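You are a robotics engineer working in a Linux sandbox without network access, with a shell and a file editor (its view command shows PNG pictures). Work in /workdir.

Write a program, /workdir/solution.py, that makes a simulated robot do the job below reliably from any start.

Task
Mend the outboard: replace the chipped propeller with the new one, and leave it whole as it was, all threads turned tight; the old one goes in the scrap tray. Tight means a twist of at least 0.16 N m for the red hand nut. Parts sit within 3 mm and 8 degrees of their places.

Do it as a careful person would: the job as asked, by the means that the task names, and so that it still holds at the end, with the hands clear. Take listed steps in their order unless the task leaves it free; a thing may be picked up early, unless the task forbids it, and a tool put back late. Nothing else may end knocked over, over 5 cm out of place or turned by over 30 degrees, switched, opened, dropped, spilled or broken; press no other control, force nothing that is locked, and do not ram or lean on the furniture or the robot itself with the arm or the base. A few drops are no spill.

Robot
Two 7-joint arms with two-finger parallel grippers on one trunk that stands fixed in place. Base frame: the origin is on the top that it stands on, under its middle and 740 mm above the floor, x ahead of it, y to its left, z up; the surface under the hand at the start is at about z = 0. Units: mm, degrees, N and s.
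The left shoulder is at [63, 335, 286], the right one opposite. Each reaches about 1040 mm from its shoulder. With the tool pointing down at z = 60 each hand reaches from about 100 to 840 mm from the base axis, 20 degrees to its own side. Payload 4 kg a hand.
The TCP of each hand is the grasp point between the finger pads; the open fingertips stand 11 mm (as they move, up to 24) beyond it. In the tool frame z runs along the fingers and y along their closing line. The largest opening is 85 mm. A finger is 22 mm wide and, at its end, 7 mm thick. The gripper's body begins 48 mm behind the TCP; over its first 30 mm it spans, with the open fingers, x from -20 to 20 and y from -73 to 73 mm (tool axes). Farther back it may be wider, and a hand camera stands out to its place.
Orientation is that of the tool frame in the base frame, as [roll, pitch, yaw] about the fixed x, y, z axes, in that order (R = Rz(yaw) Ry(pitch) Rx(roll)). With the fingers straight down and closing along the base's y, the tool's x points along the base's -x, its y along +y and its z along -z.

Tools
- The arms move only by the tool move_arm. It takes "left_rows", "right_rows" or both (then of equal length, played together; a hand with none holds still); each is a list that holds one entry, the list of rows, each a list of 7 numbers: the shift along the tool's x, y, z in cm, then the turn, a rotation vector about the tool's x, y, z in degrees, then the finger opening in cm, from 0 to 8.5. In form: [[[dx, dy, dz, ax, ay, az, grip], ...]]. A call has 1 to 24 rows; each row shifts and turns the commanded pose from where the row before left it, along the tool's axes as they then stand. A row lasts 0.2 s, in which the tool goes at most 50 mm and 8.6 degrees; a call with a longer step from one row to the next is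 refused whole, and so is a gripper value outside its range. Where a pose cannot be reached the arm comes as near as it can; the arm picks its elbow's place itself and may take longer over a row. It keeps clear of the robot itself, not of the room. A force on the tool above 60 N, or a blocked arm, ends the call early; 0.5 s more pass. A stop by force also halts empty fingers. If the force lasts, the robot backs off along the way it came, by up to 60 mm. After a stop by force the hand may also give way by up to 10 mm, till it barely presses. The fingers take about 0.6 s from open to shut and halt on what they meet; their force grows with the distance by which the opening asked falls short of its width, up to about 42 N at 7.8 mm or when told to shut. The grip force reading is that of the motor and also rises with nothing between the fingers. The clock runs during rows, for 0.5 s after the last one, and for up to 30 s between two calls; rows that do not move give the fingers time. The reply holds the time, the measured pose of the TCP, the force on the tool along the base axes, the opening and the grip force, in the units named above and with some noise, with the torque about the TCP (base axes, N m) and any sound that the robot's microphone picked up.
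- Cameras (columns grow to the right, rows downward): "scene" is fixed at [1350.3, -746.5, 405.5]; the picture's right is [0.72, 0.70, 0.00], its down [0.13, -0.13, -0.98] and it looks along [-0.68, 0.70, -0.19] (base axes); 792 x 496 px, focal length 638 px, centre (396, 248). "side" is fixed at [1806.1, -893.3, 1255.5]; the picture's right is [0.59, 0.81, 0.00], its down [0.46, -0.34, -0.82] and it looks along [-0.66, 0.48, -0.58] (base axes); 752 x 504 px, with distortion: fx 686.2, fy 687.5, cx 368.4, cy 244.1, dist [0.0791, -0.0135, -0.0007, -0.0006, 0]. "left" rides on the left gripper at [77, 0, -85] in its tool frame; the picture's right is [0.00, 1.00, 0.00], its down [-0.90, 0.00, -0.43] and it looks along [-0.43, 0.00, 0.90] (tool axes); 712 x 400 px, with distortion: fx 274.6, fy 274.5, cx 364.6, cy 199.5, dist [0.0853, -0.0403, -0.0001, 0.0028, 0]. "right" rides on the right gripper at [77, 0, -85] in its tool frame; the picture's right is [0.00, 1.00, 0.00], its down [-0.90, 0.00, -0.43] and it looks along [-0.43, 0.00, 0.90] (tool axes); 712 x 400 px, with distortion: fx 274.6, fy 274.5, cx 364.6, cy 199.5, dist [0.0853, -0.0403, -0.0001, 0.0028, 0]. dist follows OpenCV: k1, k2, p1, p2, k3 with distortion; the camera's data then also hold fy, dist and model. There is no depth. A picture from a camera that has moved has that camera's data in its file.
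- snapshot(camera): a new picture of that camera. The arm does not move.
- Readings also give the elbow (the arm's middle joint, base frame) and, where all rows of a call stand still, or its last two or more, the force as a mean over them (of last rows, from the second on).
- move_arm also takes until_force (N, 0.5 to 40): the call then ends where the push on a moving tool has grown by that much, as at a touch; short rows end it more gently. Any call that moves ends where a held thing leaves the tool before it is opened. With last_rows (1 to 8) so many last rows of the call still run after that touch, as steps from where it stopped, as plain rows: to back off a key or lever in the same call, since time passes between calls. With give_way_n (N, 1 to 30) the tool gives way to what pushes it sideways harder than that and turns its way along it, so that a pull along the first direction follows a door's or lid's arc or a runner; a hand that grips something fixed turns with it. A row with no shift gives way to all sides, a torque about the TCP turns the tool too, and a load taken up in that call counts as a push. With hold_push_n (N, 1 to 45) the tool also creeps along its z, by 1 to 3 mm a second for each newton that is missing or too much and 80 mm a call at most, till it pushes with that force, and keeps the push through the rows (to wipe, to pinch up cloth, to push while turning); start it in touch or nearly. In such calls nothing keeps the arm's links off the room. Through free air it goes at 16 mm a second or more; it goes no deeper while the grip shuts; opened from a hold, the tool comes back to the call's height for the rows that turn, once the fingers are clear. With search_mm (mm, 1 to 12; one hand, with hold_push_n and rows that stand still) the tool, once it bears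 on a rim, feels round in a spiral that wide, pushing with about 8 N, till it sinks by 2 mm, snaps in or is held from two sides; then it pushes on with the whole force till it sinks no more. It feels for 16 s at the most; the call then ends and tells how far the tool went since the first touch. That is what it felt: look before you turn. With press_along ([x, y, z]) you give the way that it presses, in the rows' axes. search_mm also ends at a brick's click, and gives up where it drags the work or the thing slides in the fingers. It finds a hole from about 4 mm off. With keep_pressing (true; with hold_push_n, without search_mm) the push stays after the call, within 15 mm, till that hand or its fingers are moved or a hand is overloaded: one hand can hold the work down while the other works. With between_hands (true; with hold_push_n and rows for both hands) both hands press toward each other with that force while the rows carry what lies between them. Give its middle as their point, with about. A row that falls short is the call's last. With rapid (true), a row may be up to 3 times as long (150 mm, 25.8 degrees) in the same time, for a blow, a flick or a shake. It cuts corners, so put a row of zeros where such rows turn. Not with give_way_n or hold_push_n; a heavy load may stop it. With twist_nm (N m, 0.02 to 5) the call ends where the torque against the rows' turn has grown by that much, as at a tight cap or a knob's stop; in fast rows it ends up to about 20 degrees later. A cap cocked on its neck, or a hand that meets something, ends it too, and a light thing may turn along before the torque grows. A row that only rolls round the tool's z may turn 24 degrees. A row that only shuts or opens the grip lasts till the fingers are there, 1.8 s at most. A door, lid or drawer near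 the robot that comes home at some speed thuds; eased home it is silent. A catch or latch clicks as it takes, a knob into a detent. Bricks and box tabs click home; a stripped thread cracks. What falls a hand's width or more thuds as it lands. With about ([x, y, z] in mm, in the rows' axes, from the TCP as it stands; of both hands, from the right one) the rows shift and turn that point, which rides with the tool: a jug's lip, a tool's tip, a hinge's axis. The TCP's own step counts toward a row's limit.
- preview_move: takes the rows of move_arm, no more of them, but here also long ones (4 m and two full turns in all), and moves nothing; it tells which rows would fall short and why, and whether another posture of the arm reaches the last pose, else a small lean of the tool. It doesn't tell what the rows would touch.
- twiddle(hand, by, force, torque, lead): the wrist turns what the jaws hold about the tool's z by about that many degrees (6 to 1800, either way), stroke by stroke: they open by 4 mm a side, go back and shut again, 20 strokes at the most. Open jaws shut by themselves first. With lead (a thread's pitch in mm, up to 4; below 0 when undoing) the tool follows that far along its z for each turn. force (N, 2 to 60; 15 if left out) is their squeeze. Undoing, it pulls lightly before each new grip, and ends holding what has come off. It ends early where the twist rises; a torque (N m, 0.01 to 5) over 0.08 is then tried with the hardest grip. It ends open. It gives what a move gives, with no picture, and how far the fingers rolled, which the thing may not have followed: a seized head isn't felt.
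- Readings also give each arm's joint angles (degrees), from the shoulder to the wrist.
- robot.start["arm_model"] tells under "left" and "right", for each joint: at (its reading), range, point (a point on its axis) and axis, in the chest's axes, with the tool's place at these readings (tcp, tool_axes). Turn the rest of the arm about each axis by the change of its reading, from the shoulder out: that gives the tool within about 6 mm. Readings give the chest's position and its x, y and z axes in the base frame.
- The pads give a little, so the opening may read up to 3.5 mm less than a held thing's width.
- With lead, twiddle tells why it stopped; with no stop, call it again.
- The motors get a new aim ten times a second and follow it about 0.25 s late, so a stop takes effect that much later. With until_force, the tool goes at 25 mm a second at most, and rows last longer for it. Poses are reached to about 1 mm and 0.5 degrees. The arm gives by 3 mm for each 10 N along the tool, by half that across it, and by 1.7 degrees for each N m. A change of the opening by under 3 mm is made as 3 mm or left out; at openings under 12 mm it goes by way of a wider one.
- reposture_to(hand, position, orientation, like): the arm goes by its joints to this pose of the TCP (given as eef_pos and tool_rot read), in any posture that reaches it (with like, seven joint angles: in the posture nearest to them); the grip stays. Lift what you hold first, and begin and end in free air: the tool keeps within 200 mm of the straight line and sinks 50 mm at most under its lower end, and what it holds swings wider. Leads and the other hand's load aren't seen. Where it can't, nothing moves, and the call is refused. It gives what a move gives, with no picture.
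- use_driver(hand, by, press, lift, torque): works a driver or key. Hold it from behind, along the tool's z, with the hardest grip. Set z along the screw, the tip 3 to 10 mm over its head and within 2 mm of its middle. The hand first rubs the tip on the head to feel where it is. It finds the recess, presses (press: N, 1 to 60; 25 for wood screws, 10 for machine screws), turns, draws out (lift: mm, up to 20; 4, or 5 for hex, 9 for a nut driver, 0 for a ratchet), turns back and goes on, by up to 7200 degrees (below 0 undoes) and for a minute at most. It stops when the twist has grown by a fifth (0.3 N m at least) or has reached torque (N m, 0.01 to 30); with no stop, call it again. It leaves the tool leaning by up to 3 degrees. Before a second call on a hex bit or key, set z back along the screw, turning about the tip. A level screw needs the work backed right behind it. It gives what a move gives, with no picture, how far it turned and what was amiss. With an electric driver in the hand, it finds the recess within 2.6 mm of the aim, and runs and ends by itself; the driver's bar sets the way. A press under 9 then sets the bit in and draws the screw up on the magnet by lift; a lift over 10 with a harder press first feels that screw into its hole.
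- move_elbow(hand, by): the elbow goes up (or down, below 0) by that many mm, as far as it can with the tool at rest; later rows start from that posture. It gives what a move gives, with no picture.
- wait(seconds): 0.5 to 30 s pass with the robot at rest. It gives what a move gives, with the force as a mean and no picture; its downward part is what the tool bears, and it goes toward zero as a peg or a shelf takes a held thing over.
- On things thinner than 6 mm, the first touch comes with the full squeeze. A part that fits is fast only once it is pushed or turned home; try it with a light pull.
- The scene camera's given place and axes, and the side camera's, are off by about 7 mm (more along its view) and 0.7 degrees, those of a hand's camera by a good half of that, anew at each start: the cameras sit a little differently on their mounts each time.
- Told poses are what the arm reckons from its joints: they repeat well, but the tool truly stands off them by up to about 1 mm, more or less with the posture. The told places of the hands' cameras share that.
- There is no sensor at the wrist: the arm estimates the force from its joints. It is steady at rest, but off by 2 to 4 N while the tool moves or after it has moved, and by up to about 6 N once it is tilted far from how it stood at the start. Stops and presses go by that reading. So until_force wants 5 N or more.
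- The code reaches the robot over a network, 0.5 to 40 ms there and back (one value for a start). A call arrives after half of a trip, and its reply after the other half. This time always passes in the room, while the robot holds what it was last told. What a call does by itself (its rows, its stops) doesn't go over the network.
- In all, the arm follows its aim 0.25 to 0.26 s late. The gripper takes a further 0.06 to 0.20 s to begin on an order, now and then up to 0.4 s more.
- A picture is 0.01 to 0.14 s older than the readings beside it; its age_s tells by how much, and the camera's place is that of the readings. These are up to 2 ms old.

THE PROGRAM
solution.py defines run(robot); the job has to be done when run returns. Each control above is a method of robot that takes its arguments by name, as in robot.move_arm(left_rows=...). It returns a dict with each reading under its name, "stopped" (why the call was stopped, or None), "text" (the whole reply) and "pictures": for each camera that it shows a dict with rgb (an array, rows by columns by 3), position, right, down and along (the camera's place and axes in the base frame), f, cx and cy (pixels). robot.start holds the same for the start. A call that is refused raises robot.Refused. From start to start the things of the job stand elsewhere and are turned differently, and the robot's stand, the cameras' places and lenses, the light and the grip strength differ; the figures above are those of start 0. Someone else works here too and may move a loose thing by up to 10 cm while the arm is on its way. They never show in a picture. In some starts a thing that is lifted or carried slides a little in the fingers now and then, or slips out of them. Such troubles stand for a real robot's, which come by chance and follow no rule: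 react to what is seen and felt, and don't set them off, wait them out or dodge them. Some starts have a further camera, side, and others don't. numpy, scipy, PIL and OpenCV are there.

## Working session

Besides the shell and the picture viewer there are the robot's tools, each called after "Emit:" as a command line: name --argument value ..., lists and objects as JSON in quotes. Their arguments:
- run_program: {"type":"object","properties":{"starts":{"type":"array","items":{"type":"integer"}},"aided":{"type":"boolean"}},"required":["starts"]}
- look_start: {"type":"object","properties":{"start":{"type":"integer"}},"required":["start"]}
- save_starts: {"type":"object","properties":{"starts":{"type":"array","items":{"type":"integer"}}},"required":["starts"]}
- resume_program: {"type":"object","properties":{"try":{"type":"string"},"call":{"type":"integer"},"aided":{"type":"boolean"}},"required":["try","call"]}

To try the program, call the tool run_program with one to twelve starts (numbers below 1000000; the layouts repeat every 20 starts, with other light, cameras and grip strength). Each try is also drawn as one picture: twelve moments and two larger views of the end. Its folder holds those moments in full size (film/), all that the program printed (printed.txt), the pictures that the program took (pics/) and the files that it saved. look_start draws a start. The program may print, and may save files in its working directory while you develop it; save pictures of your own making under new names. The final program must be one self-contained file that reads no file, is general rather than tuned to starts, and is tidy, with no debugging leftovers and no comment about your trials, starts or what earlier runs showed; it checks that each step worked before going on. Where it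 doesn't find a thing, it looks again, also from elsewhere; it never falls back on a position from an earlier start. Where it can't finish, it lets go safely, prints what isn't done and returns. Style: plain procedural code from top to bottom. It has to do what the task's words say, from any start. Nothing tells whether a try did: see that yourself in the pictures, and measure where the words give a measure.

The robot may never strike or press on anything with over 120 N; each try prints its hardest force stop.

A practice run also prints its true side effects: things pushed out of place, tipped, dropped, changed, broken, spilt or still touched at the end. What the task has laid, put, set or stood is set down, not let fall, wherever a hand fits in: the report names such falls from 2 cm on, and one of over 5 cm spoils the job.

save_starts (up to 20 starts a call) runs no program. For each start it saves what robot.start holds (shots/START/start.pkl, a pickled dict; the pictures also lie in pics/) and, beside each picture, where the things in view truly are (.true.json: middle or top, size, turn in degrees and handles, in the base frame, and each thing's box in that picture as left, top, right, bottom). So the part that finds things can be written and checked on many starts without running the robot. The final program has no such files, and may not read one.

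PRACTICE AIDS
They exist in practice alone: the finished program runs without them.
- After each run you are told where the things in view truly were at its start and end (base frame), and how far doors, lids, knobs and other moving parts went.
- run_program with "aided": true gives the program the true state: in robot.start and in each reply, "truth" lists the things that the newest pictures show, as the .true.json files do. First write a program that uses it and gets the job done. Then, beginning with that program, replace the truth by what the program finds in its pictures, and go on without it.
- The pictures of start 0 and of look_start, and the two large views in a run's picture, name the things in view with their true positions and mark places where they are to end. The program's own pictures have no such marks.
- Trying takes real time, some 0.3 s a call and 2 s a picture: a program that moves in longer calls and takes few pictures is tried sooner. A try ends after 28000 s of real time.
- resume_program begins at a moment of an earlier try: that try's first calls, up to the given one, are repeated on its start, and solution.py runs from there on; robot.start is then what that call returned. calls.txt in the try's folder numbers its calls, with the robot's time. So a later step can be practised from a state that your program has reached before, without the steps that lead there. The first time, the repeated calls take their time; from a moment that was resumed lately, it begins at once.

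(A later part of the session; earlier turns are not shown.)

View /workdir/dev/m.png

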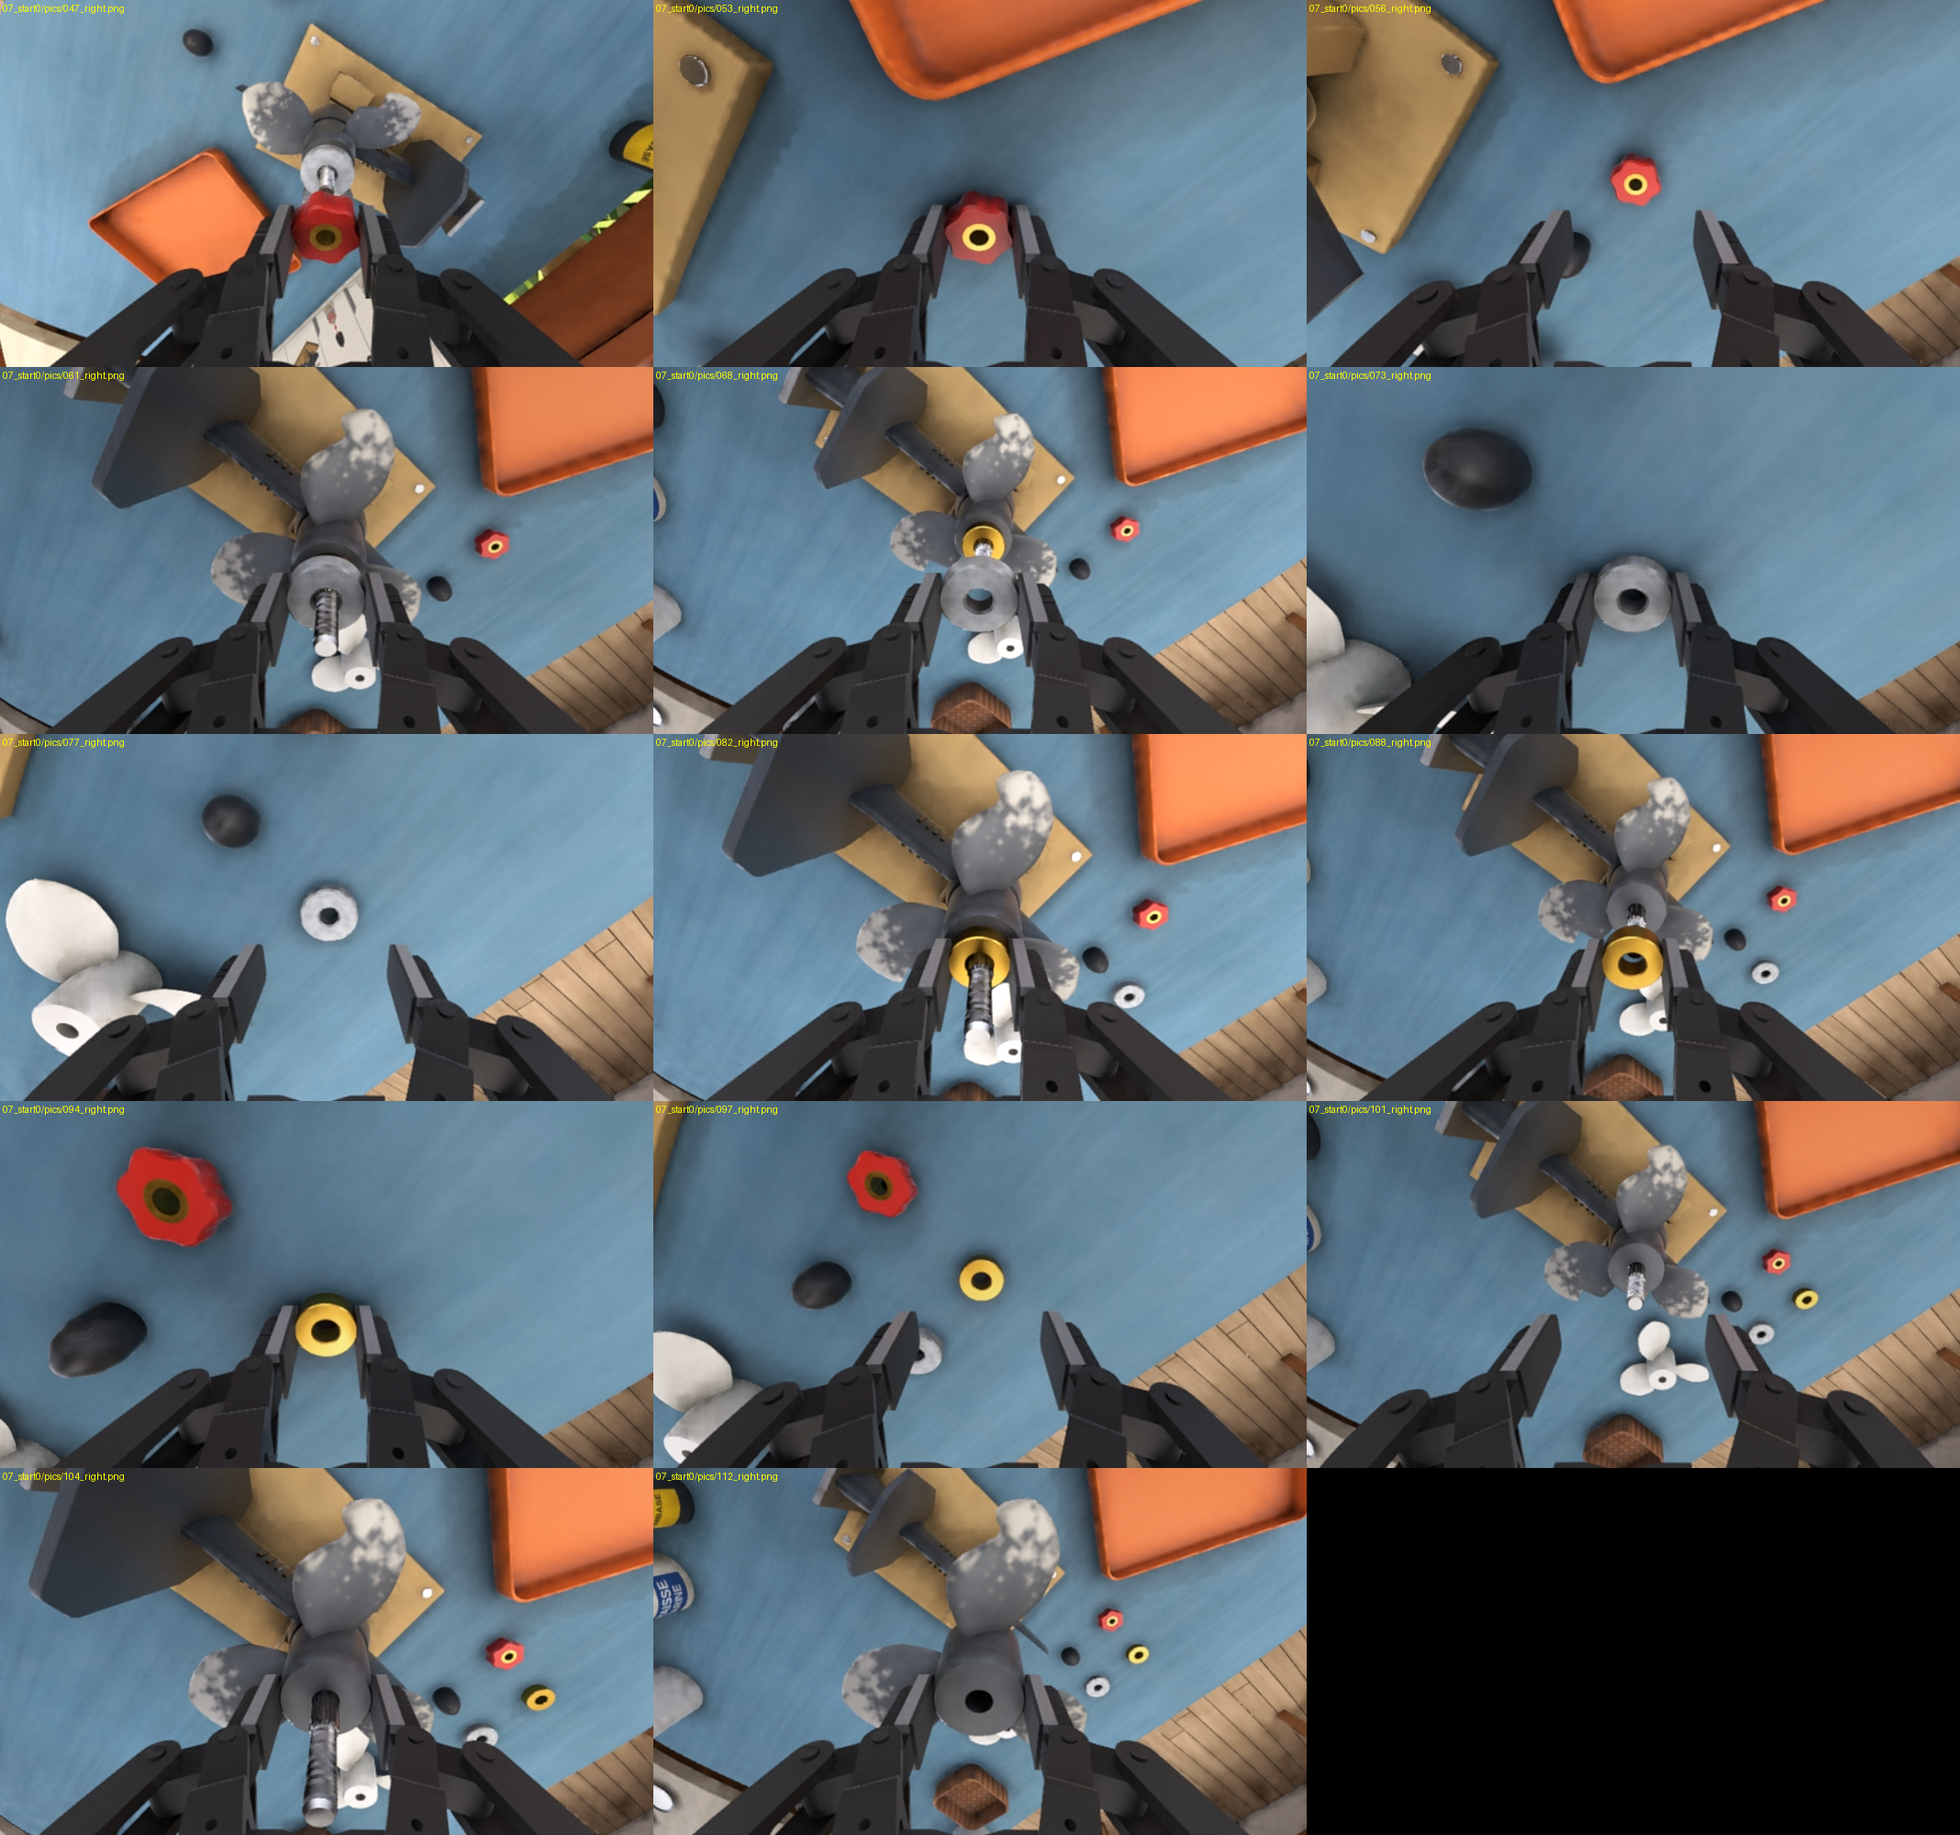

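```bash
mkdir -p /workdir/dev/src; cd /workdir/dev/src
cat > a_head.py <<'EOF'
import math

import cv2
import numpy as np
from scipy import ndimage, optimize
from scipy.spatial.transform import Rotation

SHOULDER = {'left': np.array([60.0, 330.0, 286.0]), 'right': np.array([60.0, -330.0, 286.0])}
SIDE = {'left': 1, 'right': -1}
UPPER_ARM, FOREARM, HAND = 420.8, 314.4, 309.5
UP = np.array([0.0, 0.0, 1.0])

S = {}


class Stuck(Exception):
    """The job cannot go on."""

EOF
cat > b_motion.py <<'EOF'

# ---------------------------------------------------------------- moving

def wrap(angle, period=360.0):
    return (angle + period / 2) % period - period / 2


def spin(axis, angle):
    return Rotation.from_euler(axis, angle, degrees=True).as_matrix()


def above(xy, z):
    return np.array([xy[0], xy[1], z], float)


def bearing(angle):
    return np.array([math.cos(math.radians(angle)), math.sin(math.radians(angle))])


def tool_axes(heading, tilt=0.0):
    """Fingers down with the camera on the side `heading`; `tilt` leans the fingertips that way."""
    return spin('z', heading) @ np.diag([1.0, -1.0, -1.0]) @ spin('y', tilt)


def reading(name):
    return S['last'][S['hand'] + '_' + name]


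def pose():
    return np.array(reading('eef_pos'), float), spin('xyz', reading('tool_rot'))


def azimuth(point, hand=None):
    d = np.asarray(point)[:2] - SHOULDER[hand or S['hand']][:2]
    return math.degrees(math.atan2(d[1], d[0]))


def attitude():
    """Heading and tilt of the tool, the heading counted on past 180 degrees as the wrist is wound."""
    p, axes = pose()
    wound = azimuth(p) - SIDE[S['hand']] * reading('joint angles')[6]
    heading = wound + wrap(math.degrees(math.atan2(axes[0, 1], -axes[1, 1])) - wound)
    return heading, math.degrees(math.atan2(axes[2, 0], -axes[2, 2]))


def fingertip(gap):
    """How far the fingertips stand beyond the TCP at this opening."""
    return math.sqrt(57.5 ** 2 - (gap / 2 - 5.5) ** 2) - 33


def row(shift=(0, 0, 0), turn=(0, 0, 0)):
    return [float(v) for v in (*np.divide(shift, 10), *turn, S['grip'][S['hand']] / 10)]


def play(rows, **options):
    """Runs the rows; tells why they were stopped, if they were."""
    for first in range(0, len(rows), 24):
        S['last'] = S['robot'].move_arm(**{S['hand'] + '_rows': [rows[first:first + 24]]}, **options)
        if S['last']['stopped']:
            return S['last']['stopped']
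    return None


def jaws(gap):
    S['grip'][S['hand']] = gap
    play([row()])


def route(stops, step):
    """Rows that lead in straight lines through the stops, each a (point, heading, tilt)."""
    p, axes = pose()
    heading, tilt = attitude()
    rows = []
    for goal, new_heading, new_tilt in stops:
        start, length = p, np.linalg.norm(goal - p)
        turn = math.hypot(new_heading - heading, new_tilt - tilt)
        count = max(1, math.ceil(length / step), math.ceil(turn / 7.5))
        shares = np.cumsum([0.5] + [1] * (count - 1) + [0.5]) / count if count > 1 else [1.0]
        for s in shares:
            q = start + s * (goal - start)
            turned = tool_axes(heading + s * (new_heading - heading), tilt + s * (new_tilt - tilt))
            rows.append(row(axes.T @ (q - p), Rotation.from_matrix(axes.T @ turned).as_rotvec(degrees=True)))
            p, axes = q, turned
        heading, tilt = new_heading, new_tilt
    return rows


def move(point, heading=None, tilt=None, step=40, **options):
    now = attitude()
    stop = (np.asarray(point, float), now[0] if heading is None else heading, now[1] if tilt is None else tilt)
    return play(route([stop], step), **options)


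def roll_rows(angle, step=22):
    count = max(1, math.ceil(abs(angle) / step))
    return [row(turn=(0, 0, angle / count))] * count


def settle(point, heading, tilt=0.0):
    """Brings the tool to a pose in free air as exactly as it goes."""
    for _ in range(4):
        p, axes = pose()
        angle = Rotation.from_matrix(axes.T @ tool_axes(heading, tilt)).magnitude()
        if np.linalg.norm((p - point)[:2]) < 0.4 and abs(p[2] - point[2]) < 0.7 and angle < 0.008:
            return
        move(point, heading, tilt, step=25)
EOF
cat > dbg0.py <<'EOF'

import pickle
LOG=[]
def show(tag,name=None):
    r=S['last'];h=S['hand']
    e=[l for l in r['text'].split('\n') if not l.startswith(('stopped in row','left_','right_','chest','time','right joints','left joints'))]
    t=name and truth(name)
    print(f"{r['time_s']:6.1f}",tag,h[0],r[h+'_eef_pos'],[round(a,1) for a in attitude()],'F',r[h+'_contact_force'],'Tz',r[h+'_wrist_torque'][2],'gap',r[h+'_finger_gap'],'j',[round(x) for x in r[h+'_joint angles']],(r['stopped'] or '')[29:70],(t['centre'],t['yaw'],t['tilt']) if t else '',e or '')
NAMES={'cap':'black cone cap','nut':'red hand nut','ring':'zinc anode ring','spacer':'brass spacer','old':'chipped propeller','new':'new propeller','tray':'scrap tray'}
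TRUTH={}
def note(r):
    for x in r.get('truth') or []: TRUTH[x['name']]=x
def truth(name):
    note(S['last']); return TRUTH.get(NAMES[name])
def snap(tag,cam=None):
    cam=cam or S['hand']
    r=S['robot'].snapshot(camera=cam); note(r); pic=r['pictures'][cam]
    h=cam if cam in SIDE else S['hand']
    LOG.append(dict(tag=tag,cam=cam,pic={k:v for k,v in pic.items() if k!='rgb'},png=cv2.imencode('.png',pic['rgb'])[1],truth=r.get('truth'),pos=S['last'][h+'_eef_pos'],rot=S['last'][h+'_tool_rot'],gap=S['last'][h+'_finger_gap']))
    return pic
def dump(): pickle.dump(LOG,open('log.pkl','wb'))
def begin(robot):
    S.update(robot=robot,last=robot.start,grip={'left':85,'right':85},hand='right'); note(robot.start)
    for cam,pic in robot.start['pictures'].items():
        h=cam if cam in SIDE else 'right'
        LOG.append(dict(tag='start',cam=cam,pic={k:v for k,v in pic.items() if k!='rgb'},png=cv2.imencode('.png',pic['rgb'])[1],truth=robot.start.get('truth'),pos=S['last'][h+'_eef_pos'],rot=S['last'][h+'_tool_rot'],gap=S['last'][h+'_finger_gap']))
EOF
cat > x1.py <<'EOF'

def run(robot):
    begin(robot)
    for hand in ('left','right'):
        S['hand']=hand
        move([280,420*SIDE[hand],480]); show('rest'); snap('rest0')
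        play(roll_rows(attitude()[0]-90*SIDE[hand])); show('turned'); 
        settle(np.array([280,420*SIDE[hand],480.]),90*SIDE[hand]); show('turned'); snap('rest1')
    sh=np.array(truth('nut')['centre'][:2])
    S['hand']='right' if sh[0]>450 else 'left'
    az=azimuth(sh)
    move(above((pose()[0][:2]+sh)/2,400),az-90*-SIDE[S['hand']]); show('way')
    S['grip'][S['hand']]=60
    for d in (-90,0,90):
        hd=az+d*-SIDE[S['hand']]
        if d>-90: play(roll_rows(attitude()[0]-hd))
        move(above(sh,280),hd); show('cal'); settle(above(sh,280),hd); show('cal'); snap('cal')
    snap('scene','scene')
    dump()
EOF
cat a_head.py b_motion.py dbg0.py x1.py > ../../solution.py
```

```text
(no output)
```

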